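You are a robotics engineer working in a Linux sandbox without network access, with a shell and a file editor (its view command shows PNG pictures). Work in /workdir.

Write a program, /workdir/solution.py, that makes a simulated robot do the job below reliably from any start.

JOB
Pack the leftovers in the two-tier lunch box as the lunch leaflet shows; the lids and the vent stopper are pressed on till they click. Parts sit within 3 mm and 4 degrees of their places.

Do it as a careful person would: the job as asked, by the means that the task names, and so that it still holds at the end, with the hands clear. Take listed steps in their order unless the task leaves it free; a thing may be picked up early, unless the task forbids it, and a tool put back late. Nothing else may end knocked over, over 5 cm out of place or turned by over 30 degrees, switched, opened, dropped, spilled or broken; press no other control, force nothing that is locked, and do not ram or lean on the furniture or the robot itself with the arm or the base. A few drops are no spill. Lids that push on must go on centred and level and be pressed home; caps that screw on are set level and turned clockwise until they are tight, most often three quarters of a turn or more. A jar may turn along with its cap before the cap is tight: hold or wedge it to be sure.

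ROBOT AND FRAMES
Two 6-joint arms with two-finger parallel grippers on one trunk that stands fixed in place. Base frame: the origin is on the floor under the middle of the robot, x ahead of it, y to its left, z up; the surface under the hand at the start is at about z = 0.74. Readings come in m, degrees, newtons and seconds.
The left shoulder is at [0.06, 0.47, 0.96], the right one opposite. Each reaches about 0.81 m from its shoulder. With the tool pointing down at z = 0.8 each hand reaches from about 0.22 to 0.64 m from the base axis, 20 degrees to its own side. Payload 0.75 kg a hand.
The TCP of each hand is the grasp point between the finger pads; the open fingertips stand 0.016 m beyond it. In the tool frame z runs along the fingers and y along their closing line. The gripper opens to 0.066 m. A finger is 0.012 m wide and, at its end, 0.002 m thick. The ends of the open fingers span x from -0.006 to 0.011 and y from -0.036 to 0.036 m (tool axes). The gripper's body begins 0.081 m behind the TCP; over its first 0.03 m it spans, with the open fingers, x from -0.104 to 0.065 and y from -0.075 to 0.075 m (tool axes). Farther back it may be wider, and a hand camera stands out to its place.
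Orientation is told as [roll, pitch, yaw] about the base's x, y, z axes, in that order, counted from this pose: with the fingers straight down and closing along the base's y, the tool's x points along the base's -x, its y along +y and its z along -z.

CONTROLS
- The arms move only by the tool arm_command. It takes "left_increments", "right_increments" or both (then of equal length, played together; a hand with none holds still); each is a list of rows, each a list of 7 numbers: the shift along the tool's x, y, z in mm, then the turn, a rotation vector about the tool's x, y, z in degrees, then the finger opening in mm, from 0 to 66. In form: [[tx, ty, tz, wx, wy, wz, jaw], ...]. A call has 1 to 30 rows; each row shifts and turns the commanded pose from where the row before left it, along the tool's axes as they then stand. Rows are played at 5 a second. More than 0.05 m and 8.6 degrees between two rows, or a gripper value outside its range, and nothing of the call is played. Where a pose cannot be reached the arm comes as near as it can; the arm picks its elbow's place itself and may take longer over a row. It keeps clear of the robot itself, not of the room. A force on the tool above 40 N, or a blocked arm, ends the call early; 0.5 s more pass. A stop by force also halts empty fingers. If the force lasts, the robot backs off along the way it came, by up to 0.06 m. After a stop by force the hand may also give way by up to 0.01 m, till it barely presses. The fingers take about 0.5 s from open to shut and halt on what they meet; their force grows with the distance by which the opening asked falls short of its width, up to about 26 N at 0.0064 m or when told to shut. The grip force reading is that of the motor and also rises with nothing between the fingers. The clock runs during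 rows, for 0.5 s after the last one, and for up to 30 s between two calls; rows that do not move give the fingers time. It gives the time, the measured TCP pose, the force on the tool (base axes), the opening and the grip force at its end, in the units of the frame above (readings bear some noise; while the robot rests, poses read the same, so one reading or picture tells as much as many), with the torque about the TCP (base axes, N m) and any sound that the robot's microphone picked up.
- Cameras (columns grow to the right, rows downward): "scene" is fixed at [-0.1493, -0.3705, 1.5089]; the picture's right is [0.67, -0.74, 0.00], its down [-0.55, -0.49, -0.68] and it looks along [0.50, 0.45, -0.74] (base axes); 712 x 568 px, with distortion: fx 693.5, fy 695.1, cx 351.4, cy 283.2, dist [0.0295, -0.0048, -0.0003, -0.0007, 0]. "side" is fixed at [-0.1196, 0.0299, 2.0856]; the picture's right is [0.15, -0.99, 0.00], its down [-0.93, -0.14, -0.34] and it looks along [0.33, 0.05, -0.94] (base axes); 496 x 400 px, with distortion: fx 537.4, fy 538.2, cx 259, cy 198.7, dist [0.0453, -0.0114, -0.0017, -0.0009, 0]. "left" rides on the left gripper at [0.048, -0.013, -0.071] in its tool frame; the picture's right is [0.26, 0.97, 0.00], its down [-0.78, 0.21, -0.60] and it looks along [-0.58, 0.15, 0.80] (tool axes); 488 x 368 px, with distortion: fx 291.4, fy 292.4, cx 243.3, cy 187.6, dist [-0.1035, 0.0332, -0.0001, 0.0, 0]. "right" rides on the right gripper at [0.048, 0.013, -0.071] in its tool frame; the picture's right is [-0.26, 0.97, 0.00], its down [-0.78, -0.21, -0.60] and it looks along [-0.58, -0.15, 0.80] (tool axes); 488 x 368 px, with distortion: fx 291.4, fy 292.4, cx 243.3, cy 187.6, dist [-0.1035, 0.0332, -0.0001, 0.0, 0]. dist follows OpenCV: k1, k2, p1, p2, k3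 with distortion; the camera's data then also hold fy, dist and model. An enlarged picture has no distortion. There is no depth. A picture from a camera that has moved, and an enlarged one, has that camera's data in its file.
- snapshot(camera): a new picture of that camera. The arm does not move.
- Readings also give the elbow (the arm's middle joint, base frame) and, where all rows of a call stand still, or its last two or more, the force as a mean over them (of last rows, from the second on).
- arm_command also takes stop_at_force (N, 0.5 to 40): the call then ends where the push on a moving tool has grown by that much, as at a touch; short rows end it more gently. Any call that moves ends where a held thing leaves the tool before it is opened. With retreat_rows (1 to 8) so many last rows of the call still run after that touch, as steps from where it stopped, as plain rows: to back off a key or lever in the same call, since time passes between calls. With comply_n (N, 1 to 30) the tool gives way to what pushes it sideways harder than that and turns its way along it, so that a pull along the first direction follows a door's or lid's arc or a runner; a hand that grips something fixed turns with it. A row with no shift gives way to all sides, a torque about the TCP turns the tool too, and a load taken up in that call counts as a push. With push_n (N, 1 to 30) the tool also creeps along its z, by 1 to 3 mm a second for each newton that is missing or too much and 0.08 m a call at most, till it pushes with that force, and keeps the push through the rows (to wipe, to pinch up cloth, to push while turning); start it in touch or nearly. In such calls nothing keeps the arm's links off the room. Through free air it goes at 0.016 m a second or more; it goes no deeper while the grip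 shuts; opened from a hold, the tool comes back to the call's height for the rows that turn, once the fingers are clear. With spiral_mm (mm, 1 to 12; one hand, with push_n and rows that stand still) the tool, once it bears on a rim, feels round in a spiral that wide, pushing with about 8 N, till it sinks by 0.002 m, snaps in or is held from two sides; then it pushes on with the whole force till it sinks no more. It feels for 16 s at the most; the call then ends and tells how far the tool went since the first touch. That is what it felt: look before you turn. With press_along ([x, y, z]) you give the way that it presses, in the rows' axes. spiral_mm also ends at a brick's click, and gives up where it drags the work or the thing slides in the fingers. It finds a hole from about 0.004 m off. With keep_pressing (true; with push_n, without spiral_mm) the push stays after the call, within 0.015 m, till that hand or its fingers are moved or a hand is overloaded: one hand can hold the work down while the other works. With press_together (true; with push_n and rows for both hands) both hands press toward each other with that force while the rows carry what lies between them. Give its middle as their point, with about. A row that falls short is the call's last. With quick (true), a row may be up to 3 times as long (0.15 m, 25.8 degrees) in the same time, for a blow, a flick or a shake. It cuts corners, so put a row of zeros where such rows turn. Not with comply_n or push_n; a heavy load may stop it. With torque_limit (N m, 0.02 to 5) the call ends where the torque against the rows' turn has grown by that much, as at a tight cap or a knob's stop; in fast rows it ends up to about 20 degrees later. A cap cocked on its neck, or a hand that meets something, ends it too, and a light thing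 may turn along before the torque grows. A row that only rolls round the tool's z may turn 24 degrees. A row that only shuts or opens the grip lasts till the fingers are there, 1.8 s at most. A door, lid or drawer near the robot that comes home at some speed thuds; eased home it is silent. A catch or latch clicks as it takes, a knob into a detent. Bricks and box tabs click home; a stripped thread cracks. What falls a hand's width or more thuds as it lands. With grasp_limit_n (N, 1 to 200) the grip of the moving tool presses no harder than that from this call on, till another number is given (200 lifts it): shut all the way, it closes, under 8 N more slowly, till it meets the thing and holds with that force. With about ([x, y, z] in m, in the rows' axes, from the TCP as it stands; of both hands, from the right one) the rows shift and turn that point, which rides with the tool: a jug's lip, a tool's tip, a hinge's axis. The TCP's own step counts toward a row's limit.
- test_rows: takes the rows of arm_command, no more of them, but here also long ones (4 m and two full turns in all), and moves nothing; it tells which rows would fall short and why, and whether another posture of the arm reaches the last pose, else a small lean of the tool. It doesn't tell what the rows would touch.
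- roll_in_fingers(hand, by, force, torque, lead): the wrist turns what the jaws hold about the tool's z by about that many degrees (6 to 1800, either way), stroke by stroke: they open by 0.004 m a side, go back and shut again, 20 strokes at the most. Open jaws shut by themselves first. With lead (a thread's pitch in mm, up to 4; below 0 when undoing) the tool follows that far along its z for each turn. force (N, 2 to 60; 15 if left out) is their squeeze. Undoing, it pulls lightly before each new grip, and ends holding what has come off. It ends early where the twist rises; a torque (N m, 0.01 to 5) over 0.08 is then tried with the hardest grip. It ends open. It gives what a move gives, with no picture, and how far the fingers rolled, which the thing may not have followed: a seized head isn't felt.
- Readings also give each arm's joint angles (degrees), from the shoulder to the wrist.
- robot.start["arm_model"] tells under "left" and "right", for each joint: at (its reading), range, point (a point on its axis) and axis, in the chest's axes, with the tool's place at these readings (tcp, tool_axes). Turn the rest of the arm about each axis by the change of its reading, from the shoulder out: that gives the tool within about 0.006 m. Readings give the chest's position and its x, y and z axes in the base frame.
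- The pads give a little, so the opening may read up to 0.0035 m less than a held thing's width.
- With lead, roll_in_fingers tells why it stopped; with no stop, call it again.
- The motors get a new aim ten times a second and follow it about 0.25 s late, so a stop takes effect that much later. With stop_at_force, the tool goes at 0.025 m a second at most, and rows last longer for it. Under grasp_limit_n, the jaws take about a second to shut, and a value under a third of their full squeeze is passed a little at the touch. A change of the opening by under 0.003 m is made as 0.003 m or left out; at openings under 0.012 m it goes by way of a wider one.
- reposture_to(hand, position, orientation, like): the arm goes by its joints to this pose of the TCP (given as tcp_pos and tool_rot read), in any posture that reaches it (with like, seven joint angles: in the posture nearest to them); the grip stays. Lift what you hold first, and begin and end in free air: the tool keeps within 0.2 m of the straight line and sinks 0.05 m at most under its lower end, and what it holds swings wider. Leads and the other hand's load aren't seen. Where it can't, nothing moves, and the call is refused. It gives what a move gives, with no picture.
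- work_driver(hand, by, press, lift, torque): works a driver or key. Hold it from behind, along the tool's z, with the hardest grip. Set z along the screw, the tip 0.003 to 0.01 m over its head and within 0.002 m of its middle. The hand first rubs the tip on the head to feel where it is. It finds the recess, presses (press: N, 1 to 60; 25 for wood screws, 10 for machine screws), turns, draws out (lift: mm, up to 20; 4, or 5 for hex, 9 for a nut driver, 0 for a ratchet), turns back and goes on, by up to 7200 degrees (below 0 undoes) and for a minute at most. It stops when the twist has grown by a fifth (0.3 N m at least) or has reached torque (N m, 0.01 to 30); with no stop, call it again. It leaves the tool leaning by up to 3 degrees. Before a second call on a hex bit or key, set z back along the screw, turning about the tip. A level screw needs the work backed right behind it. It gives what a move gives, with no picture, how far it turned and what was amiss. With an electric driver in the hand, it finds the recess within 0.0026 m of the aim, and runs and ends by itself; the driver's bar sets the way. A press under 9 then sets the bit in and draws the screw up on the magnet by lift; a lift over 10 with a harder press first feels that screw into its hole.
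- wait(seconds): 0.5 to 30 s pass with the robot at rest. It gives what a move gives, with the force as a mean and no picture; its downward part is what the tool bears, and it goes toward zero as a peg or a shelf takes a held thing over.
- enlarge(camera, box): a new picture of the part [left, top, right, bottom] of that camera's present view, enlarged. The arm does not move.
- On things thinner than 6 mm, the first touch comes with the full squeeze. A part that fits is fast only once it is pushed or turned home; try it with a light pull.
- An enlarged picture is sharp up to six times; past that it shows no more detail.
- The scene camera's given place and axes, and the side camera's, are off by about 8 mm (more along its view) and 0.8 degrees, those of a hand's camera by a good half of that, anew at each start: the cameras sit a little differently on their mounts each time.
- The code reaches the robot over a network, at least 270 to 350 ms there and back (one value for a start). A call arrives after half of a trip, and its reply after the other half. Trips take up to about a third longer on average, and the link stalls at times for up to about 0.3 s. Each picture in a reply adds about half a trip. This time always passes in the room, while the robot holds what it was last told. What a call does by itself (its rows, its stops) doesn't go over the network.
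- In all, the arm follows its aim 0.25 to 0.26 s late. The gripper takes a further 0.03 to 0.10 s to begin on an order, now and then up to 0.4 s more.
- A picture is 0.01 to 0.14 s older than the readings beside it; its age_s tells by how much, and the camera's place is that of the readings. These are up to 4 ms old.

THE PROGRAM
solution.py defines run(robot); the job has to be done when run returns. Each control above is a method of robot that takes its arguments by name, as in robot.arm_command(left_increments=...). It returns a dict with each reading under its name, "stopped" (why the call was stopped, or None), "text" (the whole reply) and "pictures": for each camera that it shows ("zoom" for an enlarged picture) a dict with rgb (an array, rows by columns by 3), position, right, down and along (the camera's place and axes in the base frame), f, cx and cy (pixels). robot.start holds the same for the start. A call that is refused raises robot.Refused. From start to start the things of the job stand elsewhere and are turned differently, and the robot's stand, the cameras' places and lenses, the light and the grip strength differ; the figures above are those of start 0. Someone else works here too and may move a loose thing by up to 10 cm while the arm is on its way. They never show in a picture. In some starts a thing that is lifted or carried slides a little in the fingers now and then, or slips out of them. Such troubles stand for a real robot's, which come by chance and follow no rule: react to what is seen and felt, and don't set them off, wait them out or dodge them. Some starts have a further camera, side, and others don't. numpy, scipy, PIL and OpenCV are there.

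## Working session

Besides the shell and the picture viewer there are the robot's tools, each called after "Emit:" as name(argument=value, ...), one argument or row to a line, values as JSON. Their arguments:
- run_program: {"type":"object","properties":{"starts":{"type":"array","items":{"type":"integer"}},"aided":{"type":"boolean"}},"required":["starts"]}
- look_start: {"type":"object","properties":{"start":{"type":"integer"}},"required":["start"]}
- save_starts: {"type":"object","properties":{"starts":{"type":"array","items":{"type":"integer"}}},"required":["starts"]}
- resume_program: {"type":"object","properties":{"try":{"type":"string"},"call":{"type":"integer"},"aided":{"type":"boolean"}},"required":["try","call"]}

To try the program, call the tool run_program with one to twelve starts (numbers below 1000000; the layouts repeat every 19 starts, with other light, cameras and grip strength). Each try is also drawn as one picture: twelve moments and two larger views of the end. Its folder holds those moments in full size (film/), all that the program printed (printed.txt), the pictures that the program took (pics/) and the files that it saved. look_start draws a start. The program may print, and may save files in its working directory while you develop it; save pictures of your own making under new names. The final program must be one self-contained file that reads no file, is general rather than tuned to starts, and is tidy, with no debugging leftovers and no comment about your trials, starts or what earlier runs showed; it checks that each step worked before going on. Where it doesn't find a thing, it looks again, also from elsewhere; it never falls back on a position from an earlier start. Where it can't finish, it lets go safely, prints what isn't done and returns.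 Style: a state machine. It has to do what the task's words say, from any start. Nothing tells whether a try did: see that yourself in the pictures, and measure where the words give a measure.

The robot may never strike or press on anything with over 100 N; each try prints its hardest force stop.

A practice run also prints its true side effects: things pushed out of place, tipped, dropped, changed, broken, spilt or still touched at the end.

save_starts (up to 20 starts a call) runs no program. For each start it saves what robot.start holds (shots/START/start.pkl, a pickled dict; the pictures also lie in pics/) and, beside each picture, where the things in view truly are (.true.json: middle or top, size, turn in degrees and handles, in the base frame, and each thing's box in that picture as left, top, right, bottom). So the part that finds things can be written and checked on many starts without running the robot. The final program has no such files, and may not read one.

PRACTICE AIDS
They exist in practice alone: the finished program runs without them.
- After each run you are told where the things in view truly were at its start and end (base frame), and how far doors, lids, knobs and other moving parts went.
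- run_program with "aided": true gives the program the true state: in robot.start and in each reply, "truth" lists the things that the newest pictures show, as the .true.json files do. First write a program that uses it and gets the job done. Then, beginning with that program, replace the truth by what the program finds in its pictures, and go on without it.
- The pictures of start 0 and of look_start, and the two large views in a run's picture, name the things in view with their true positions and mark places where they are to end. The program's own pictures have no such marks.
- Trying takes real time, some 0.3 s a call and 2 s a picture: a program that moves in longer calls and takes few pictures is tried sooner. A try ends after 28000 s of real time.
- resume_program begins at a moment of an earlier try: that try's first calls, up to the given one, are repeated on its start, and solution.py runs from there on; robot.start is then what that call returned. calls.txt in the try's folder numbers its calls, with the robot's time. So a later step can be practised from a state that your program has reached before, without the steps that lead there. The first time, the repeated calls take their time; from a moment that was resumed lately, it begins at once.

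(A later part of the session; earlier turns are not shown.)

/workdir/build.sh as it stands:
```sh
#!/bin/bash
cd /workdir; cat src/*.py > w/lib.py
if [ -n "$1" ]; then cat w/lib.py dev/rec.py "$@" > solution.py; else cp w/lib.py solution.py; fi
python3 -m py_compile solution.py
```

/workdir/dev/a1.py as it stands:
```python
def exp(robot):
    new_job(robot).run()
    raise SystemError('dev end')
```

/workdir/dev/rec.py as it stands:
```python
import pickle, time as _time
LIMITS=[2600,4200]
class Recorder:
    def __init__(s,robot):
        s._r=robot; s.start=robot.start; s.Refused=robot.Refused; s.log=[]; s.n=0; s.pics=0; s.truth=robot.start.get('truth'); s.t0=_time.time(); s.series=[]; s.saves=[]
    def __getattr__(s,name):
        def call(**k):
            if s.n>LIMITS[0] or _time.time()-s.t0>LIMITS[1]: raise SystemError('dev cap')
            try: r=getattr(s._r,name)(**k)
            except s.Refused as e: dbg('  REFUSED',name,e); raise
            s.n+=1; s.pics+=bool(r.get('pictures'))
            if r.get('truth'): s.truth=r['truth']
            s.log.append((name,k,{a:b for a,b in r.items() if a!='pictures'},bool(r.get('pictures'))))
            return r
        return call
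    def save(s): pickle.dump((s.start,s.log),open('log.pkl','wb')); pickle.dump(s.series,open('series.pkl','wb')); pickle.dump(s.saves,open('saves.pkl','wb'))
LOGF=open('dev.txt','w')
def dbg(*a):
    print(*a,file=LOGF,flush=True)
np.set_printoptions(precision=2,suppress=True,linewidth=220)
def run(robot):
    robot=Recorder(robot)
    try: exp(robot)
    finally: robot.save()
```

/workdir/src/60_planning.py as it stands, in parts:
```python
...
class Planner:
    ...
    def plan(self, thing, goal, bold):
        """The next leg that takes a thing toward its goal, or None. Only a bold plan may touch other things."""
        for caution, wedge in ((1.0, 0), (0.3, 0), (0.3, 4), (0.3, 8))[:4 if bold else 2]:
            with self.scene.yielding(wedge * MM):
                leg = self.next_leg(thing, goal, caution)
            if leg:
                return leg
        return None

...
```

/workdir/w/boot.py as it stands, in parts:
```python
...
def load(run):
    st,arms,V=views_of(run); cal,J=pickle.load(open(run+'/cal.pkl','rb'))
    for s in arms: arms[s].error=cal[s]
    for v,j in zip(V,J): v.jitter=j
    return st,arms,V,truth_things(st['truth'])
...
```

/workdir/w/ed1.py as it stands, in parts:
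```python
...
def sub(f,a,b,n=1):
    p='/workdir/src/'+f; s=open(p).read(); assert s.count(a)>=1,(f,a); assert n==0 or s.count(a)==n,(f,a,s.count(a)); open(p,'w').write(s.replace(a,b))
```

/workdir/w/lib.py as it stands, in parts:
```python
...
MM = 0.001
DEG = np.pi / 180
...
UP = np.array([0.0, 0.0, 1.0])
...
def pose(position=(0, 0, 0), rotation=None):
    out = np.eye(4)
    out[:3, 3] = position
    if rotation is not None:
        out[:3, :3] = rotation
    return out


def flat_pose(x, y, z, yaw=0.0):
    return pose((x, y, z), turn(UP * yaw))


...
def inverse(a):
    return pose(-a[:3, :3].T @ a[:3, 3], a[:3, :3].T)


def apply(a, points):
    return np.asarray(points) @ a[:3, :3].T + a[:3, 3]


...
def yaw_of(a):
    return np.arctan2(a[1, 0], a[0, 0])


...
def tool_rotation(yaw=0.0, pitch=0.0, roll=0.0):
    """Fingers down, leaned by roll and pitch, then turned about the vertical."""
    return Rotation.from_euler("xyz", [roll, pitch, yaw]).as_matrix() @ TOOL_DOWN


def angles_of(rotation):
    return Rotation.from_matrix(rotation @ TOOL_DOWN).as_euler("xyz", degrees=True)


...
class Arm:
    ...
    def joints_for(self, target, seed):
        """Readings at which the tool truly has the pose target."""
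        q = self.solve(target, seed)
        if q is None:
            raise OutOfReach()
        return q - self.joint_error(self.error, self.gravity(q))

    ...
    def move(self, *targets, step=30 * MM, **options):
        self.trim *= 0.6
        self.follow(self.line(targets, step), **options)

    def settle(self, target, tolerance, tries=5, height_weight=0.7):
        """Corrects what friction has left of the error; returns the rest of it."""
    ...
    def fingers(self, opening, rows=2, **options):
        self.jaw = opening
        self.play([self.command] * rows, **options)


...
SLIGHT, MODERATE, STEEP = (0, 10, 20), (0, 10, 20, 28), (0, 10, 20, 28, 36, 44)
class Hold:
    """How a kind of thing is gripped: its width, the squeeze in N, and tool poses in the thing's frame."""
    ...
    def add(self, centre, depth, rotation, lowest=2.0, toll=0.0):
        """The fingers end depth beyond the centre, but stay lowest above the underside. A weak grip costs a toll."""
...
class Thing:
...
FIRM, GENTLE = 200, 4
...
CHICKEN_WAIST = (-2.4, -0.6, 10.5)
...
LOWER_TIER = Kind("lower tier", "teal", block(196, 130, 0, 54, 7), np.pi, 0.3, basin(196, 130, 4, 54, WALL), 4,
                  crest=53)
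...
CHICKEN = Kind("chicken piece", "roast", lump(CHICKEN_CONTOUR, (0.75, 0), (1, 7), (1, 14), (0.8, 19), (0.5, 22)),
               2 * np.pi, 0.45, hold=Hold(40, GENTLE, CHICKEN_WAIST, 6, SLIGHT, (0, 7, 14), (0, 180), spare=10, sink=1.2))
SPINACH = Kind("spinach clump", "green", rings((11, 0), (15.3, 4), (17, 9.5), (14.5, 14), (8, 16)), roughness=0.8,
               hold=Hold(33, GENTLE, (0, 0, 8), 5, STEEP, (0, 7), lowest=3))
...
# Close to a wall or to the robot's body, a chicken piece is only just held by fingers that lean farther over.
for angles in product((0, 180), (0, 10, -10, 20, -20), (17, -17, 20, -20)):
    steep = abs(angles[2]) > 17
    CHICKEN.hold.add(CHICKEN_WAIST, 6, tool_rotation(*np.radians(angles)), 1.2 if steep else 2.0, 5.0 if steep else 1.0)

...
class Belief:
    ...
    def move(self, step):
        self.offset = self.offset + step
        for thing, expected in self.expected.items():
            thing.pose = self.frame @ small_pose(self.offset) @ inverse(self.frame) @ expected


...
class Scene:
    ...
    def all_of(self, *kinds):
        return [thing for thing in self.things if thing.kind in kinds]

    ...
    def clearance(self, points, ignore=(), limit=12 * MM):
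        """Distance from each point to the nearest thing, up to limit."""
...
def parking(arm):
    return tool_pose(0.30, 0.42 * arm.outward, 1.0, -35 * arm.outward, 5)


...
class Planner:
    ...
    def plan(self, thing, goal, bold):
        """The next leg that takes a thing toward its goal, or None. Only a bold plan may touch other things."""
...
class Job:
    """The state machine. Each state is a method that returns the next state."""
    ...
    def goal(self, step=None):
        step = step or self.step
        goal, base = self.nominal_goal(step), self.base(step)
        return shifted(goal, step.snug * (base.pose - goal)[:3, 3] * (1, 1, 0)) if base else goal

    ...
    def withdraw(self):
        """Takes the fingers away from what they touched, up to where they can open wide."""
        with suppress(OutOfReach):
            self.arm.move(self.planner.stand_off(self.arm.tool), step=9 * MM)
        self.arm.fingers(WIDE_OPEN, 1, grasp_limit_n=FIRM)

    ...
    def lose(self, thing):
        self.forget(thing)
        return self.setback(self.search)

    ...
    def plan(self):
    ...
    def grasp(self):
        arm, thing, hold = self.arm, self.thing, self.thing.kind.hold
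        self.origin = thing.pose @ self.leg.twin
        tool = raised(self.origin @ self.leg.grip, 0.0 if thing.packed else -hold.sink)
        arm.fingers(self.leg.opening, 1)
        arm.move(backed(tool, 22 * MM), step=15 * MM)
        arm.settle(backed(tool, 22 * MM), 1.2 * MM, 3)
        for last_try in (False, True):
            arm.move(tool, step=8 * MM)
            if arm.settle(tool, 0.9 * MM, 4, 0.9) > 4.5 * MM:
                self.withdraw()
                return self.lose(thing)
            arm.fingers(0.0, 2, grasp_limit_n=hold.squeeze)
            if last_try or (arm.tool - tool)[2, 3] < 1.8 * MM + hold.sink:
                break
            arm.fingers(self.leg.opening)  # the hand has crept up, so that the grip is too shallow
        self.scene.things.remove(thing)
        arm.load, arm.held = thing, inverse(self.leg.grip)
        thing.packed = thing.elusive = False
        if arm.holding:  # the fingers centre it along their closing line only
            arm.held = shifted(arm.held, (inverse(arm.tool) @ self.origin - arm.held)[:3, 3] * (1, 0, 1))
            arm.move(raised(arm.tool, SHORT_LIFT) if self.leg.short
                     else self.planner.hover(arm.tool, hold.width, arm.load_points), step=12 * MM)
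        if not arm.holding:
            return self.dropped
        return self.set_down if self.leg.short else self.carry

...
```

```bash
cd /workdir/w; cat > ed2.py <<'E'
from ed1 import sub
sub('30_shapes.py','''               2 * np.pi, 0.45, hold=Hold(40, GENTLE, CHICKEN_WAIST, 6, SLIGHT, (0, 7, 14), (0, 180), spare=10, sink=1.2))''','''               2 * np.pi, 0.45,
               hold=Hold(40, GENTLE, CHICKEN_WAIST, 6, SLIGHT, (0, 7, 14), (0, 180), spare=10, sink=1.2))''')
sub('30_shapes.py','''for angles in product((0, 180), (0, 10, -10, 20, -20), (17, -17, 20, -20)):
    steep = abs(angles[2]) > 17
    CHICKEN.hold.add(CHICKEN_WAIST, 6, tool_rotation(*np.radians(angles)), 1.2 if steep else 2.0, 5.0 if steep else 1.0)''','''for heading, lean, side in product((0, 180), (0, 10, -10, 20, -20), (1, -1)):
    CHICKEN.hold.add(CHICKEN_WAIST, 6, tool_rotation(*np.radians((heading, lean, side * 17))), toll=1.0)
    CHICKEN.hold.add(CHICKEN_WAIST, 6, tool_rotation(*np.radians((heading, lean, side * 20))), 1.2, toll=5.0)''')
sub('80_job.py','''        for last_try in (False, True):
            arm.move(tool, step=8 * MM)
            if arm.settle(tool, 0.9 * MM, 4, 0.9) > 4.5 * MM:
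                self.withdraw()
                return self.lose(thing)
            arm.fingers(0.0, 2, grasp_limit_n=hold.squeeze)
            if last_try or (arm.tool - tool)[2, 3] < 1.8 * MM + hold.sink:
                break
            arm.fingers(self.leg.opening)  # the hand has crept up, so that the grip is too shallow
        self.scene.things.remove(thing)
        arm.load, arm.held = thing, inverse(self.leg.grip)
        thing.packed = thing.elusive = False
''','''        arm.move(tool, step=8 * MM)
        if arm.settle(tool, 0.9 * MM, 4, 0.9) > 4.5 * MM:
            self.withdraw()
            return self.lose(thing)
        self.scene.things.remove(thing)
        arm.load, arm.held = thing, inverse(self.leg.grip)
        thing.packed = thing.elusive = False
        arm.fingers(0.0, 2, grasp_limit_n=hold.squeeze)
        if (arm.tool - tool)[2, 3] > 1.8 * MM + hold.sink:  # the hand has crept up, so that the grip is shallow
            arm.fingers(self.leg.opening)
            arm.settle(tool, 0.9 * MM, 4, 0.9)
            arm.fingers(0.0)
''')
E
python3 ed2.py; cd ..; ./build.sh dev/j.py dev/a1.py; awk 'length>120' w/lib.py; sed -n 70,100p w/sim.py; time w/par.sh w/sim.py runs/013_start{0,2,3,4,7,9,11,12,16,18} runs/018_start{1,13,17,18} 2>&1 | cut -c1-330
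```

```text
        if job.name=='plan':
            l=job.leg
            if l: out.append('%s%.0f/%.0f°%s'%(l.arm.side[0],l.cost,tilt_of(job.destination()@l.grip)/DEG,'' if l.last else '>'))
            else: out.append('NONE')
        if job.name=='tick_off': out.append(th.kind.name[:3]+' ')
        state=nxt
    print(run[5:],'%.0fs'%(time.time()-t0),'calls',f.n,'looks',f.looks,'tests',f.tests,'rows',f.rows,''.join(out),flush=True)
import resource; print('maxrss MB',resource.getrusage(resource.RUSAGE_SELF).ru_maxrss//1024)
The lunch box is packed.
013_start0 35s calls 858 looks 215 tests 253 rows 4507 l0/0°div r7/17°>l2/14°chi r8/17°>l3/14°chi l0/7°spi l2/21°spi r3/0°>l0/0°ric r3/0°>l0/0°ric l0/0°upp l0/0°div r3/0°>l0/0°sau r3/0°>l0/0°sau r4/10°>l0/0°pot clo r4/10°>l0/0°pot clo r4/10°>l0/0°flu r5/10°>l0/0°flu r3/0°>l0/0°plu r3/0°>l0/0°plu l0/0°lid r4/10°>l0/0°ven 
The lunch box is packed.
013_start2 27s calls 772 looks 195 tests 141 rows 4386 l0/0°div r8/14°>l4/17°chi r8/14°>l3/17°chi l1/12°spi r4/0°>l1/12°spi r3/12°ric r1/0°ric l0/0°upp l13/38°>l0/0°div r4/0°>l1/10°sau r4/0°>l1/10°sau r5/0°>l2/0°pot clo r5/0°>l2/0°pot clo r4/20°flu r1/10°flu r3/10°plu r1/10°plu l0/0°lid r4/20°ven 
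The lunch box is packed.
013_start3 24s calls 838 looks 211 tests 46 rows 4385 l0/0°div l2/14°chi r6/0°>l3/14°chi l1/7°spi l3/21°spi r3/0°>l0/0°ric r3/0°>l0/0°ric l0/0°upp l0/0°div r4/10°>l0/0°sau r3/0°>l0/0°sau r3/0°>l0/0°pot clo r3/0°>l0/0°pot clo r7/20°>l0/0°flu r11/36°>l0/0°flu r3/0°>l0/0°plu r3/0°>l0/0°plu l0/0°lid r3/0°>l0/0°ven 
The lunch box is packed.
013_start4 25s calls 752 looks 191 tests 120 rows 4067 l0/0°div l8/12°>l2/14°chi r7/14°>l3/17°chi l1/12°spi r4/0°>l1/12°spi r2/12°ric r1/0°ric l0/0°upp l0/0°div r4/0°>l1/10°sau r4/0°>l1/10°sau r4/0°>l1/10°pot clo r4/0°>l1/10°pot clo r3/10°flu r4/20°flu r2/10°plu r1/10°plu l0/0°lid r3/20°ven 
The lunch box is packed.
013_start7 18s calls 717 looks 187 tests 30 rows 3474 l0/0°div l2/17°chi l4/17°chi l0/7°spi l0/7°spi l2/12°ric r3/0°>l0/0°ric l0/0°upp l0/0°div l0/0°sau l2/10°sau r3/0°>l0/0°pot clo r3/0°>l0/0°pot clo l5/20°flu l5/28°flu r4/10°>l0/0°plu r3/0°>l0/0°plu l0/0°lid r3/0°>l0/0°ven 
The lunch box is packed.
013_start9 36s calls 840 looks 211 tests 296 rows 4475 l0/0°div r9/14°>l4/14°chi r10/17°>l3/14°chi l1/12°spi r4/0°>l1/12°spi r4/0°>l1/12°ric r4/0°>l1/12°ric l0/0°upp l0/0°div l2/20°sau r4/0°>l1/10°sau r2/20°pot clo r4/0°>l1/10°pot clo r4/0°>l1/10°flu r5/0°>l1/10°flu r4/0°>l1/10°plu r4/0°>l1/10°plu l0/0°lid r4/10°>l1/10°ven 
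The lunch box is packed.
013_start11 22s calls 821 looks 207 tests 38 rows 4616 l0/0°div l4/17°chi r9/0°>l5/17°chi l4/21°spi r5/0°>l2/12°spi r5/0°>l2/20°ric r5/0°>l2/12°ric l0/0°upp l0/0°div r5/0°>l2/20°sau r5/0°>l2/20°sau r7/0°>l4/10°pot clo r7/0°>l4/10°pot clo r6/10°>l2/20°flu r7/20°>l2/10°flu r6/28°plu r4/20°plu l1/10°lid r5/0°>l2/20°ven 
maxrss MB 289
The lunch box is packed.
013_start12 19s calls 643 looks 167 tests 53 rows 3944 l0/0°div r4/14°chi r11/14°>r3/17°chi r1/7°spi r1/7°spi r1/7°ric r2/20°ric l0/0°upp l0/0°div r0/0°sau r1/10°sau r0/0°pot clo r1/10°pot clo r1/10°flu r3/20°flu r1/10°plu r4/20°plu l1/10°lid r2/10°ven 
The lunch box is packed.
013_start16 24s calls 799 looks 203 tests 63 rows 4168 l0/0°div l3/14°chi r5/0°>l2/14°chi l0/7°spi l1/12°spi r3/0°>l0/0°ric r3/0°>l0/0°ric l0/0°upp l0/0°div l1/10°sau l3/20°sau r3/0°>l0/0°pot clo r3/0°>l0/0°pot clo r4/10°>l0/0°flu r7/28°>l0/0°flu r3/0°>l0/0°plu r3/0°>l0/0°plu l0/0°lid r3/0°>l0/0°ven 
The lunch box is packed.
013_start18 17s calls 645 looks 167 tests 57 rows 3893 l0/0°div r4/17°chi r5/0°>r2/14°chi r0/7°spi r1/7°spi r1/12°ric r3/20°ric l0/0°upp l0/0°div r0/0°sau r1/10°sau r0/0°pot clo r1/10°pot clo r1/10°flu r3/20°flu r2/10°plu r5/20°plu l0/0°lid r2/10°ven 
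The lunch box is packed.
018_start1 26s calls 755 looks 191 tests 110 rows 4299 l0/0°div r11/20°>l3/14°chi r10/17°>l3/17°chi l1/12°spi r4/0°>l1/12°spi r2/12°ric r1/0°ric l0/0°upp l0/0°div r4/0°>l1/10°sau r4/0°>l1/10°sau r15/0°>l3/0°pot clo r15/0°>l3/0°pot clo r3/10°flu r1/10°flu r2/10°plu r1/10°plu l0/0°lid r4/20°ven 
The lunch box is packed.
018_start13 35s calls 858 looks 215 tests 321 rows 4447 l0/0°div r7/14°>l2/14°chi r7/14°>l3/14°chi l0/7°spi l3/21°spi r3/0°>l0/0°ric r3/0°>l0/0°ric l0/0°upp l0/0°div r3/0°>l0/0°sau r3/0°>l0/0°sau r4/10°>l0/0°pot clo r4/10°>l0/0°pot clo r4/10°>l0/0°flu r6/20°>l0/0°flu r3/0°>l0/0°plu r3/0°>l0/0°plu l0/0°lid r4/10°>l0/0°ven 
The lunch box is packed.
018_start17 34s calls 857 looks 215 tests 276 rows 4602 l0/0°div r7/14°>l2/14°chi r7/14°>l3/14°chi l0/7°spi l2/21°spi r3/0°>l0/0°ric r3/0°>l0/0°ric l0/0°upp l0/0°div r3/0°>l0/0°sau r3/0°>l0/0°sau r3/0°>l0/0°pot clo r3/0°>l0/0°pot clo r4/10°>l0/0°flu r4/10°>l0/0°flu r3/0°>l0/0°plu r3/0°>l0/0°plu l0/0°lid r3/0°>l0/0°ven 
The lunch box is packed.
018_start18 17s calls 644 looks 167 tests 56 rows 3888 l0/0°div r4/17°chi r5/0°>r2/14°chi r0/7°spi r1/7°spi r1/12°ric r3/20°ric l0/0°upp l0/0°div r0/0°sau r1/10°sau r0/0°pot clo r1/10°pot clo r1/10°flu r3/20°flu r2/10°plu r5/20°plu l0/0°lid r2/10°ven 
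maxrss MB 339
real	3m9.874s
user	6m2.060s
sys	0m0.749s
```

```bash
cd /workdir; sed -i 's/LIMITS=\[2600,4200\]/LIMITS=[3200,5400]/' dev/rec.py; cat > w/t82.py <<'E'
import sys,pickle,numpy as np
sys.path.insert(0,'/workdir/w')
from lib import *
import lib
K={k.name:k for k in vars(lib).values() if isinstance(k,Kind)}
class R:
    def test_rows(s,**k): return {'text':'ok'}
r=R(); r.start=pickle.load(open('runs/028_start1009/log.pkl','rb'))[0]
S=[s for s in pickle.load(open('runs/028_start1009/series.pkl','rb')) if s['n']>=289]
sv=pickle.load(open('runs/028_start1009/saves.pkl','rb'))[-1]
job=Job(r); job.planner.make_way=lambda a:None
job.scene.things[:]=[]
for n,p,packed,_,i in S[0]['things']:
    t=Thing(K[n],p); t.packed=packed; job.scene.things.append(t)
job.box=job.scene.all_of(LOWER_TIER)[0]; job.far_row=S[0]['far']; del job.todo[:2]
for a,d in zip(job.arms,sv['arms']): a.error=d['surveyed']; a.q=a.joints_for(parking(a),a.q)
rng=np.random.default_rng(0)
t=Thing(CHICKEN,flat_pose(.350,.128,.744,-66*DEG)); job.scene.things.append(t)
cases=[t.pose]
while len(cases)<25:
    t.pose=job.box.pose@flat_pose(rng.uniform(-70,-30)*MM,rng.uniform(-45,45)*MM,.004,rng.normal()*25*DEG)
    if job.scene.clearance(apply(t.pose,CHICKEN.footprint+.01*UP),[t]).min()>0: cases.append(t.pose)
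for c in cases:
    t.pose=c; o=inverse(job.box.pose)@c; a=job.planner.plan(t,job.goal(),False); b=a or job.planner.plan(t,job.goal(),True)
    print(np.round(o[:2,3]*1e3),round(yaw_of(o)/DEG),'plain' if a else 'bold' if b else 'NONE',b and ('%.1f'%b.cost,b.last,np.round(angles_of((c@b.twin@b.grip)[:3,:3]))))
E
python3 w/t82.py; ./build.sh dev/j.py dev/a1.py; cp -r src src_ctx12a
```

```text
[-47.  -4.] 17 NONE None
[-45. -21.] 16 plain ('7.8', True, array([-14., -10., -67.]))
[-42. -10.] -4 bold ('9.4', False, array([  0.,  10., -87.]))
[-46. -15.] 7 bold ('9.0', False, array([  0.,   0., -77.]))
[-34. -25.] 49 plain ('4.2', True, array([-14.,   0., -34.]))
[-57. -31.] 11 plain ('6.1', True, array([-17.,  10., -72.]))
[-38. -24.] -17 plain ('5.2', True, array([ -14.,    0., -100.]))
[-54. -27.] 43 plain ('8.5', False, array([ -7.,  20., -40.]))
[-47. -18.] -6 bold ('6.2', True, array([-14.,  10., -90.]))
[-65. -19.] 6 plain ('11.2', False, array([  0.,  10., -77.]))
[-39. -17.] -6 bold ('6.8', True, array([-14.,  10., -89.]))
[-57. -28.] 15 plain ('5.3', True, array([-14.,  10., -69.]))
[-54. -39.] -12 NONE None
[-50. -30.] 17 plain ('5.9', True, array([-17.,  10., -66.]))
[-47. -27.] 30 plain ('5.1', True, array([-14.,  10., -53.]))
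[-38. -25.] 59 plain ('5.4', True, array([-14.,  10., -25.]))
[-36. -32.] -35 plain ('5.8', True, array([14., 10., 61.]))
[-47. -34.] 16 plain ('8.7', True, array([-17.,  10., -67.]))
[-41. -20.] -12 plain ('11.5', False, array([ -7.,  10., -95.]))
[-57. -29.] 9 plain ('5.0', True, array([-17.,   0., -74.]))
[-55. -15.] 8 bold ('9.2', False, array([  0.,   0., -76.]))
[-48. -25.] 16 plain ('5.5', True, array([-14.,   0., -67.]))
[-51. -22.] -9 plain ('7.6', True, array([-14.,  10., -92.]))
[-54. -24.] -24 plain ('6.4', True, array([ -14.,   10., -107.]))
[-68. -28.] -27 plain ('6.4', True, array([ -17.,    0., -111.]))
```

```bash
cd /workdir/w; cat > ed2.py <<'E'
from ed1 import sub
sub('60_planning.py','((1.0, 0), (0.3, 0), (0.3, 4), (0.3, 8))[:4 if bold else 2]','((1.0, 0), (0.3, 0), (0.3, 4), (0.3, 8), (0.3, 12))[:None if bold else 2]')
E
python3 ed2.py; cd ..; ./build.sh dev/j.py dev/a1.py; python3 w/t82.py | head -1; rm -rf src_ctx12a; cp -r src src_ctx12a
```

```text
[-47.  -4.] 17 bold ('4.5', True, array([-14.,   0., -66.]))
```

Emit:
run_program(
  starts=[1009,1007,1003,1006,20,21,22,28,5],
  aided=true,
)

```text
start 1009: the program crashed; ended at 2574 s after 1400 calls; force stops 0; side effects: none; picture: runs/030_start1009/film.png
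truly, at the start (base frame, m): lower lunch box tier middle [0.365, 0.08, 0.767], turned -83.0 degrees; upper lunch box tier middle [0.426, 0.32, 0.771], turned -90.0 degrees; divider middle [0.27, 0.463, 0.762], turned -90.0 degrees; leftover chicken piece middle [0.233, -0.105, 0.755], turned -95.0 degrees; leftover spinach clump middle [0.306, -0.088, 0.752], turned -90.0 degrees; rice ball middle [0.306, -0.222, 0.76], turned -90.0 degrees; sauce pot middle [0.384, -0.088, 0.757], turned -90.0 degrees; fluted cup middle [0.463, -0.09, 0.755], turned -90.0 degrees; small plum middle [0.463, -0.234, 0.759], turned -90.0 degrees; divider middle [0.537, 0.509, 0.75], turned -169.0 degrees; leftover chicken piece middle [0.233, -0.21, 0.755], turned -85.0 degrees; leftover spinach clump middle [0.306, -0.156, 0.752], turned -10.0 degrees; rice ball middle [0.306, -0.292, 0.76], turned -10.0 degrees; sauce pot middle [0.384, -0.156, 0.757], turned -90.0 degrees; fluted cup middle [0.555, -0.254, 0.751], turned 74.0 degrees; small plum middle [0.463, -0.296, 0.759], turned -90.0 degrees
truly, at the end (base frame, m): lower lunch box tier middle [0.363, 0.081, 0.767], turned -83.0 degrees; upper lunch box tier middle [0.362, 0.082, 0.815], turned -83.0 degrees; divider middle [0.362, 0.082, 0.762], turned -83.0 degrees; leftover chicken piece middle [0.387, 0.135, 0.755], turned -84.0 degrees; leftover spinach clump middle [0.387, 0.135, 0.774], turned 6.0 degrees; rice ball middle [0.399, 0.035, 0.76], turned -99.0 degrees; sauce pot middle [0.387, 0.136, 0.811], turned 77.0 degrees; fluted cup middle [0.4, 0.033, 0.809], turned 137.0 degrees; small plum middle [0.4, 0.033, 0.817], turned -65.0 degrees; divider middle [0.363, 0.082, 0.816], turned -83.0 degrees; leftover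 chicken piece middle [0.325, 0.129, 0.755], turned -85.0 degrees; leftover spinach clump middle [0.326, 0.128, 0.774], turned -6.0 degrees; rice ball middle [0.339, 0.028, 0.76], turned -45.0 degrees; sauce pot middle [0.325, 0.129, 0.811], turned -33.0 degrees; small plum middle [0.338, 0.027, 0.817], turned -94.0 degrees; lunch box lid middle [0.362, 0.082, 0.854], turned -82.0 degrees
The lunch box is packed.
Traceback (most recent call last):
  File "solution.py", line 2106, in run
    try: exp(robot)
         ~~~^^^^^^^
  File "solution.py", line 2201, in exp
    raise SystemError('dev end')
SystemError: dev end

start 1007: the program crashed; ended at 2611 s after 1427 calls; force stops 0; side effects: none; picture: runs/030_start1007/film.png
truly, at the start (base frame, m): lower lunch box tier middle [0.365, 0.129, 0.767], turned -92.0 degrees; upper lunch box tier middle [0.426, 0.37, 0.771], turned -90.0 degrees; divider middle [0.27, 0.513, 0.762], turned -90.0 degrees; leftover chicken piece middle [0.233, -0.055, 0.755], turned -95.0 degrees; leftover spinach clump middle [0.306, -0.038, 0.752], turned -90.0 degrees; rice ball middle [0.306, -0.172, 0.76], turned -90.0 degrees; sauce pot middle [0.384, -0.038, 0.757], turned -90.0 degrees; fluted cup middle [0.463, -0.04, 0.755], turned -90.0 degrees; small plum middle [0.446, -0.179, 0.759], turned 1.0 degrees; divider middle [0.426, 0.513, 0.762], turned -90.0 degrees; leftover chicken piece middle [0.233, -0.16, 0.755], turned -85.0 degrees; leftover spinach clump middle [0.306, -0.106, 0.752], turned -10.0 degrees; rice ball middle [0.294, -0.26, 0.76], turned 44.0 degrees; sauce pot middle [0.384, -0.106, 0.757], turned -90.0 degrees; fluted cup middle [0.565, -0.13, 0.751], turned -6.0 degrees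; small plum middle [0.463, -0.246, 0.759], turned -90.0 degrees
truly, at the end (base frame, m): lower lunch box tier middle [0.364, 0.129, 0.767], turned -92.0 degrees; upper lunch box tier middle [0.364, 0.129, 0.815], turned -92.0 degrees; divider middle [0.364, 0.128, 0.816], turned -92.0 degrees; leftover chicken piece middle [0.396, 0.179, 0.755], turned -91.0 degrees; leftover spinach clump middle [0.396, 0.178, 0.774], turned -78.0 degrees; rice ball middle [0.395, 0.077, 0.76], turned -43.0 degrees; sauce pot middle [0.396, 0.18, 0.811], turned -58.0 degrees; fluted cup middle [0.393, 0.077, 0.809], turned -169.0 degrees; small plum middle [0.394, 0.079, 0.817], turned 14.0 degrees; divider middle [0.364, 0.129, 0.762], turned -92.0 degrees; leftover chicken piece middle [0.334, 0.182, 0.755], turned -90.0 degrees; leftover spinach clump middle [0.334, 0.182, 0.774], turned 27.0 degrees; rice ball middle [0.331, 0.079, 0.76], turned 136.0 degrees; sauce pot middle [0.333, 0.181, 0.811], turned -88.0 degrees; fluted cup middle [0.331, 0.079, 0.809], turned -48.0 degrees; small plum middle [0.331, 0.079, 0.817], turned -71.0 degrees
The lunch box is packed.
Traceback (most recent call last):
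  File "solution.py", line 2106, in run
    try: exp(robot)
         ~~~^^^^^^^
  File "solution.py", line 2201, in exp
    raise SystemError('dev end')
SystemError: dev end

start 1003: the program crashed; ended at 2073 s after 1005 calls; force stops 0; side effects: none; picture: runs/030_start1003/film.png
truly, at the start (base frame, m): lower lunch box tier middle [0.323, 0.037, 0.767], turned -86.0 degrees; upper lunch box tier middle [0.426, 0.27, 0.771], turned -90.0 degrees; divider middle [0.27, 0.413, 0.762], turned -90.0 degrees; leftover chicken piece middle [0.233, -0.155, 0.755], turned -95.0 degrees; leftover spinach clump middle [0.306, -0.138, 0.752], turned -90.0 degrees; rice ball middle [0.306, -0.272, 0.76], turned -90.0 degrees; sauce pot middle [0.384, -0.138, 0.757], turned -90.0 degrees; fluted cup middle [0.463, -0.14, 0.755], turned -90.0 degrees; small plum middle [0.463, -0.284, 0.759], turned -90.0 degrees; divider middle [0.426, 0.413, 0.762], turned -90.0 degrees; leftover chicken piece middle [0.233, -0.26, 0.755], turned -85.0 degrees; leftover spinach clump middle [0.322, -0.19, 0.752], turned -38.0 degrees; rice ball middle [0.319, -0.359, 0.76], turned 59.0 degrees; sauce pot middle [0.384, -0.206, 0.757], turned -90.0 degrees; fluted cup middle [0.463, -0.214, 0.755], turned -90.0 degrees; small plum middle [0.463, -0.346, 0.759], turned -90.0 degrees
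truly, at the end (base frame, m): lower lunch box tier middle [0.323, 0.037, 0.767], turned -86.0 degrees; upper lunch box tier middle [0.322, 0.037, 0.815], turned -86.0 degrees; divider middle [0.323, 0.038, 0.762], turned -86.0 degrees; leftover chicken piece middle [0.35, 0.091, 0.755], turned -85.0 degrees; leftover spinach clump middle [0.35, 0.091, 0.774], turned -73.0 degrees; rice ball middle [0.358, -0.011, 0.76], turned -128.0 degrees; sauce pot middle [0.349, 0.09, 0.811], turned -81.0 degrees; fluted cup middle [0.357, -0.011, 0.809], turned -132.0 degrees; small plum middle [0.357, -0.011, 0.817], turned -123.0 degrees; divider middle [0.322, 0.038, 0.816], turned -85.0 degrees; leftover chicken piece middle [0.289, 0.086, 0.755], turned -87.0 degrees; leftover spinach clump middle [0.289, 0.085, 0.774], turned -117.0 degrees; rice ball middle [0.296, -0.016, 0.76], turned 77.0 degrees; sauce pot middle [0.287, 0.086, 0.811], turned -103.0 degrees; fluted cup middle [0.296, -0.017, 0.809], turned -120.0 degrees; small plum middle [0.296, -0.018, 0.817], turned -42.0 degrees
The lunch box is packed.
Traceback (most recent call last):
  File "solution.py", line 2106, in run
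    try: exp(robot)
         ~~~^^^^^^^
  File "solution.py", line 2201, in exp
    raise SystemError('dev end')
SystemError: dev end

start 1006: the program crashed; ended at 2160 s after 1058 calls; force stops 0; side effects: none; picture: runs/030_start1006/film.png
truly, at the start (base frame, m): lower lunch box tier middle [0.329, 0.049, 0.767], turned 5.0 degrees; upper lunch box tier middle [0.476, 0.27, 0.771], turned -90.0 degrees; divider middle [0.32, 0.413, 0.762], turned -90.0 degrees; leftover chicken piece middle [0.273, -0.149, 0.755], turned -97.0 degrees; leftover spinach clump middle [0.347, -0.135, 0.752], turned -92.0 degrees; rice ball middle [0.343, -0.269, 0.76], turned -92.0 degrees; sauce pot middle [0.424, -0.116, 0.757], turned -68.0 degrees; fluted cup middle [0.499, -0.197, 0.755], turned 23.0 degrees; small plum middle [0.499, -0.285, 0.759], turned -92.0 degrees; divider middle [0.476, 0.413, 0.762], turned -90.0 degrees; leftover chicken piece middle [0.27, -0.254, 0.755], turned -87.0 degrees; leftover spinach clump middle [0.33, -0.207, 0.752], turned 75.0 degrees; rice ball middle [0.341, -0.339, 0.76], turned -12.0 degrees; sauce pot middle [0.423, -0.205, 0.757], turned -92.0 degrees; fluted cup middle [0.611, -0.311, 0.751], turned -142.0 degrees; small plum middle [0.497, -0.347, 0.759], turned -92.0 degrees
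truly, at the end (base frame, m): lower lunch box tier middle [0.329, 0.052, 0.767], turned 5.0 degrees; upper lunch box tier middle [0.33, 0.052, 0.815], turned 5.0 degrees; divider middle [0.33, 0.051, 0.762], turned -175.0 degrees; leftover chicken piece middle [0.282, 0.016, 0.755], turned 5.0 degrees; leftover spinach clump middle [0.282, 0.016, 0.774], turned -108.0 degrees; rice ball middle [0.383, 0.025, 0.76], turned -38.0 degrees; sauce pot middle [0.282, 0.017, 0.811], turned -178.0 degrees; fluted cup middle [0.384, 0.025, 0.809], turned 63.0 degrees; small plum middle [0.385, 0.026, 0.817], turned -70.0 degrees; divider middle [0.33, 0.053, 0.816], turned -175.0 degrees; leftover chicken piece middle [0.276, 0.078, 0.755], turned 4.0 degrees; leftover spinach clump middle [0.276, 0.078, 0.774], turned 66.0 degrees; rice ball middle [0.377, 0.087, 0.76], turned 13.0 degrees; sauce pot middle [0.276, 0.079, 0.811], turned -58.0 degrees; fluted cup middle [0.379, 0.088, 0.809], turned -119.0 degrees; small plum middle [0.378, 0.088, 0.817], turned -48.0 degrees
The lunch box is packed.
Traceback (most recent call last):
  File "solution.py", line 2106, in run
    try: exp(robot)
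         ~~~^^^^^^^
  File "solution.py", line 2201, in exp
    raise SystemError('dev end')
SystemError: dev end

start 20: the program crashed; ended at 2381 s after 1246 calls; force stops 0; side effects: none; picture: runs/030_start20/film.png
truly, at the start (base frame, m): lower lunch box tier middle [0.351, 0.081, 0.767], turned -90.0 degrees; upper lunch box tier middle [0.426, 0.32, 0.771], turned -90.0 degrees; divider middle [0.27, 0.463, 0.762], turned -90.0 degrees; leftover chicken piece middle [0.223, -0.101, 0.755], turned -95.0 degrees; leftover spinach clump middle [0.296, -0.084, 0.752], turned -90.0 degrees; rice ball middle [0.295, -0.218, 0.76], turned -90.0 degrees; sauce pot middle [0.374, -0.084, 0.757], turned -90.0 degrees; fluted cup middle [0.453, -0.087, 0.755], turned -90.0 degrees; small plum middle [0.452, -0.239, 0.759], turned -33.0 degrees; divider middle [0.426, 0.463, 0.762], turned -90.0 degrees; leftover chicken piece middle [0.222, -0.206, 0.755], turned -85.0 degrees; leftover spinach clump middle [0.295, -0.152, 0.752], turned -10.0 degrees; rice ball middle [0.295, -0.288, 0.76], turned -10.0 degrees; sauce pot middle [0.361, -0.145, 0.757], turned -118.0 degrees; fluted cup middle [0.6, -0.223, 0.751], turned 20.0 degrees; small plum middle [0.431, -0.299, 0.759], turned 57.0 degrees
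truly, at the end (base frame, m): lower lunch box tier middle [0.351, 0.082, 0.767], turned -89.0 degrees; upper lunch box tier middle [0.352, 0.082, 0.815], turned -89.0 degrees; divider middle [0.352, 0.082, 0.816], turned -89.0 degrees; leftover chicken piece middle [0.381, 0.133, 0.755], turned -88.0 degrees; leftover spinach clump middle [0.382, 0.133, 0.774], turned 16.0 degrees; rice ball middle [0.383, 0.03, 0.76], turned -111.0 degrees; sauce pot middle [0.381, 0.134, 0.811], turned -62.0 degrees; fluted cup middle [0.383, 0.031, 0.809], turned 130.0 degrees; divider middle [0.351, 0.081, 0.762], turned -89.0 degrees; leftover chicken piece middle [0.32, 0.132, 0.755], turned -90.0 degrees; leftover spinach clump middle [0.32, 0.131, 0.774], turned -28.0 degrees; rice ball middle [0.322, 0.03, 0.76], turned -49.0 degrees; sauce pot middle [0.319, 0.131, 0.811], turned -67.0 degrees; fluted cup middle [0.321, 0.03, 0.809], turned -11.0 degrees; lunch box lid middle [0.352, 0.082, 0.854], turned -89.0 degrees; vent stopper middle [0.352, 0.082, 0.875], turned -179.0 degrees
The lunch box is packed.
Traceback (most recent call last):
  File "solution.py", line 2106, in run
    try: exp(robot)
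         ~~~^^^^^^^
  File "solution.py", line 2201, in exp
    raise SystemError('dev end')
SystemError: dev end

start 21: the program crashed; ended at 2383 s after 1233 calls; force stops 0; side effects: none; picture: runs/030_start21/film.png
truly, at the start (base frame, m): lower lunch box tier middle [0.365, 0.08, 0.767], turned -83.0 degrees; upper lunch box tier middle [0.426, 0.32, 0.771], turned -90.0 degrees; divider middle [0.27, 0.463, 0.762], turned -90.0 degrees; leftover chicken piece middle [0.233, -0.105, 0.755], turned -95.0 degrees; leftover spinach clump middle [0.306, -0.088, 0.752], turned -90.0 degrees; rice ball middle [0.306, -0.222, 0.76], turned -90.0 degrees; sauce pot middle [0.384, -0.088, 0.757], turned -90.0 degrees; fluted cup middle [0.463, -0.09, 0.755], turned -90.0 degrees; small plum middle [0.463, -0.234, 0.759], turned -90.0 degrees; divider middle [0.537, 0.509, 0.75], turned -169.0 degrees; leftover chicken piece middle [0.233, -0.21, 0.755], turned -85.0 degrees; leftover spinach clump middle [0.306, -0.156, 0.752], turned -10.0 degrees; rice ball middle [0.306, -0.292, 0.76], turned -10.0 degrees; sauce pot middle [0.384, -0.156, 0.757], turned -90.0 degrees; fluted cup middle [0.555, -0.254, 0.751], turned 74.0 degrees; small plum middle [0.463, -0.296, 0.759], turned -90.0 degrees
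truly, at the end (base frame, m): lower lunch box tier middle [0.364, 0.081, 0.767], turned -83.0 degrees; upper lunch box tier middle [0.364, 0.081, 0.815], turned -83.0 degrees; divider middle [0.363, 0.082, 0.762], turned -83.0 degrees; leftover chicken piece middle [0.389, 0.136, 0.755], turned -83.0 degrees; leftover spinach clump middle [0.389, 0.134, 0.774], turned -104.0 degrees; rice ball middle [0.401, 0.035, 0.76], turned -111.0 degrees; sauce pot middle [0.388, 0.136, 0.811], turned 80.0 degrees; fluted cup middle [0.4, 0.035, 0.809], turned 132.0 degrees; small plum middle [0.401, 0.035, 0.817], turned -62.0 degrees; divider middle [0.363, 0.081, 0.816], turned -83.0 degrees; leftover chicken piece middle [0.327, 0.128, 0.755], turned -84.0 degrees; leftover spinach clump middle [0.328, 0.129, 0.774], turned -6.0 degrees; rice ball middle [0.341, 0.028, 0.76], turned -47.0 degrees; sauce pot middle [0.326, 0.129, 0.811], turned -38.0 degrees; lunch box lid middle [0.364, 0.081, 0.854], turned -83.0 degrees; vent stopper middle [0.364, 0.081, 0.875], turned -161.0 degrees
The lunch box is packed.
Traceback (most recent call last):
  File "solution.py", line 2106, in run
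    try: exp(robot)
         ~~~^^^^^^^
  File "solution.py", line 2201, in exp
    raise SystemError('dev end')
SystemError: dev end

start 22: the program crashed; ended at 2497 s after 1273 calls; force stops 0; side effects: none; picture: runs/030_start22/film.png
truly, at the start (base frame, m): lower lunch box tier middle [0.403, 0.14, 0.767], turned -91.0 degrees; upper lunch box tier middle [0.476, 0.37, 0.771], turned -90.0 degrees; divider middle [0.32, 0.513, 0.762], turned -90.0 degrees; leftover chicken piece middle [0.283, -0.055, 0.755], turned -95.0 degrees; leftover spinach clump middle [0.356, -0.038, 0.752], turned -90.0 degrees; rice ball middle [0.356, -0.172, 0.76], turned -90.0 degrees; sauce pot middle [0.425, -0.022, 0.757], turned 29.0 degrees; fluted cup middle [0.6, -0.112, 0.751], turned 106.0 degrees; small plum middle [0.513, -0.184, 0.759], turned -90.0 degrees; divider middle [0.462, 0.529, 0.762], turned -99.0 degrees; leftover chicken piece middle [0.283, -0.16, 0.755], turned -85.0 degrees; leftover spinach clump middle [0.376, -0.089, 0.752], turned -164.0 degrees; rice ball middle [0.356, -0.242, 0.76], turned -10.0 degrees; sauce pot middle [0.434, -0.106, 0.757], turned -90.0 degrees; fluted cup middle [0.689, -0.168, 0.751], turned 35.0 degrees; small plum middle [0.522, -0.268, 0.759], turned 86.0 degrees
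truly, at the end (base frame, m): lower lunch box tier middle [0.402, 0.141, 0.767], turned -91.0 degrees; upper lunch box tier middle [0.403, 0.141, 0.815], turned -91.0 degrees; divider middle [0.402, 0.142, 0.762], turned -91.0 degrees; leftover chicken piece middle [0.433, 0.193, 0.755], turned -89.0 degrees; leftover spinach clump middle [0.433, 0.192, 0.774], turned -36.0 degrees; rice ball middle [0.433, 0.09, 0.76], turned -125.0 degrees; sauce pot middle [0.433, 0.193, 0.811], turned 61.0 degrees; fluted cup middle [0.432, 0.09, 0.809], turned 136.0 degrees; small plum middle [0.434, 0.089, 0.817], turned -9.0 degrees; divider middle [0.403, 0.141, 0.816], turned -90.0 degrees; leftover chicken piece middle [0.371, 0.193, 0.755], turned -92.0 degrees; leftover spinach clump middle [0.372, 0.194, 0.774], turned 93.0 degrees; rice ball middle [0.37, 0.091, 0.76], turned 108.0 degrees; sauce pot middle [0.372, 0.193, 0.811], turned -62.0 degrees; fluted cup middle [0.37, 0.091, 0.809], turned 78.0 degrees; small plum middle [0.37, 0.091, 0.817], turned 173.0 degrees
The lunch box is packed.
Traceback (most recent call last):
  File "solution.py", line 2106, in run
    try: exp(robot)
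         ~~~^^^^^^^
  File "solution.py", line 2201, in exp
    raise SystemError('dev end')
SystemError: dev end

start 28: the program crashed; ended at 2647 s after 1664 calls; force stops 0; side effects: none; picture: runs/030_start28/film.png
truly, at the start (base frame, m): lower lunch box tier middle [0.385, 0.106, 0.767], turned -178.0 degrees; upper lunch box tier middle [0.426, 0.32, 0.771], turned -90.0 degrees; divider middle [0.27, 0.463, 0.762], turned -90.0 degrees; leftover chicken piece middle [0.227, -0.098, 0.755], turned -99.0 degrees; leftover spinach clump middle [0.301, -0.086, 0.752], turned -94.0 degrees; rice ball middle [0.291, -0.22, 0.76], turned -94.0 degrees; sauce pot middle [0.372, -0.073, 0.757], turned 157.0 degrees; fluted cup middle [0.451, -0.186, 0.755], turned -112.0 degrees; small plum middle [0.446, -0.244, 0.759], turned -94.0 degrees; divider middle [0.426, 0.463, 0.762], turned -90.0 degrees; leftover chicken piece middle [0.219, -0.202, 0.755], turned -89.0 degrees; leftover spinach clump middle [0.319, -0.149, 0.752], turned -162.0 degrees; rice ball middle [0.285, -0.29, 0.76], turned -14.0 degrees; sauce pot middle [0.373, -0.16, 0.757], turned -94.0 degrees; fluted cup middle [0.562, -0.223, 0.751], turned 48.0 degrees; small plum middle [0.441, -0.306, 0.759], turned -94.0 degrees
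truly, at the end (base frame, m): lower lunch box tier middle [0.383, 0.108, 0.767], turned -178.0 degrees; upper lunch box tier middle [0.382, 0.108, 0.815], turned 2.0 degrees; divider middle [0.382, 0.108, 0.816], turned -178.0 degrees; leftover chicken piece middle [0.333, 0.075, 0.755], turned 1.0 degrees; leftover spinach clump middle [0.334, 0.074, 0.774], turned -104.0 degrees; rice ball middle [0.435, 0.079, 0.76], turned -28.0 degrees; sauce pot middle [0.334, 0.075, 0.811], turned 43.0 degrees; fluted cup middle [0.436, 0.078, 0.809], turned -95.0 degrees; small plum middle [0.436, 0.078, 0.817], turned 4.0 degrees; divider middle [0.383, 0.108, 0.762], turned -178.0 degrees; leftover chicken piece middle [0.331, 0.138, 0.755], turned 3.0 degrees; leftover spinach clump middle [0.332, 0.137, 0.774], turned -11.0 degrees; rice ball middle [0.434, 0.14, 0.76], turned 55.0 degrees; sauce pot middle [0.331, 0.137, 0.811], turned 137.0 degrees; fluted cup middle [0.434, 0.14, 0.809], turned -7.0 degrees; small plum middle [0.433, 0.14, 0.817], turned 5.0 degrees
The lunch box is packed.
Traceback (most recent call last):
  File "solution.py", line 2106, in run
    try: exp(robot)
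         ~~~^^^^^^^
  File "solution.py", line 2201, in exp
    raise SystemError('dev end')
SystemError: dev end

start 5: the program crashed; ended at 2694 s after 1546 calls; force stops 0; side effects: none; picture: runs/030_start5/film.png
truly, at the start (base frame, m): lower lunch box tier middle [0.397, 0.121, 0.767], turned -88.0 degrees; upper lunch box tier middle [0.426, 0.37, 0.771], turned -90.0 degrees; divider middle [0.27, 0.513, 0.762], turned -90.0 degrees; leftover chicken piece middle [0.233, -0.055, 0.755], turned -95.0 degrees; leftover spinach clump middle [0.306, -0.038, 0.752], turned -90.0 degrees; rice ball middle [0.306, -0.172, 0.76], turned -90.0 degrees; sauce pot middle [0.384, -0.038, 0.757], turned -90.0 degrees; fluted cup middle [0.551, -0.162, 0.751], turned 101.0 degrees; small plum middle [0.463, -0.184, 0.759], turned -90.0 degrees; divider middle [0.426, 0.513, 0.762], turned -90.0 degrees; leftover chicken piece middle [0.233, -0.16, 0.755], turned -85.0 degrees; leftover spinach clump middle [0.324, -0.091, 0.752], turned -70.0 degrees; rice ball middle [0.289, -0.249, 0.76], turned 131.0 degrees; sauce pot middle [0.451, -0.026, 0.757], turned 40.0 degrees; fluted cup middle [0.463, -0.114, 0.755], turned -90.0 degrees; small plum middle [0.463, -0.246, 0.759], turned -90.0 degrees
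truly, at the end (base frame, m): lower lunch box tier middle [0.393, 0.121, 0.767], turned -88.0 degrees; upper lunch box tier middle [0.392, 0.122, 0.815], turned -88.0 degrees; divider middle [0.392, 0.122, 0.816], turned -88.0 degrees; leftover chicken piece middle [0.423, 0.172, 0.755], turned -89.0 degrees; leftover spinach clump middle [0.423, 0.171, 0.774], turned -71.0 degrees; rice ball middle [0.426, 0.071, 0.76], turned -96.0 degrees; sauce pot middle [0.359, 0.171, 0.811], turned -72.0 degrees; fluted cup middle [0.362, 0.069, 0.809], turned 15.0 degrees; small plum middle [0.425, 0.071, 0.817], turned -117.0 degrees; divider middle [0.393, 0.121, 0.762], turned -88.0 degrees; leftover spinach clump middle [0.361, 0.17, 0.774], turned 161.0 degrees; rice ball middle [0.363, 0.07, 0.76], turned 130.0 degrees; sauce pot middle [0.423, 0.172, 0.811], turned 92.0 degrees; fluted cup middle [0.425, 0.071, 0.809], turned 65.0 degrees; small plum middle [0.362, 0.07, 0.817], turned -35.0 degrees; lunch box lid middle [0.392, 0.122, 0.854], turned -88.0 degrees
The lunch box is packed.
Traceback (most recent call last):
  File "solution.py", line 2106, in run
    try: exp(robot)
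         ~~~^^^^^^^
  File "solution.py", line 2201, in exp
    raise SystemError('dev end')
SystemError: dev end
```

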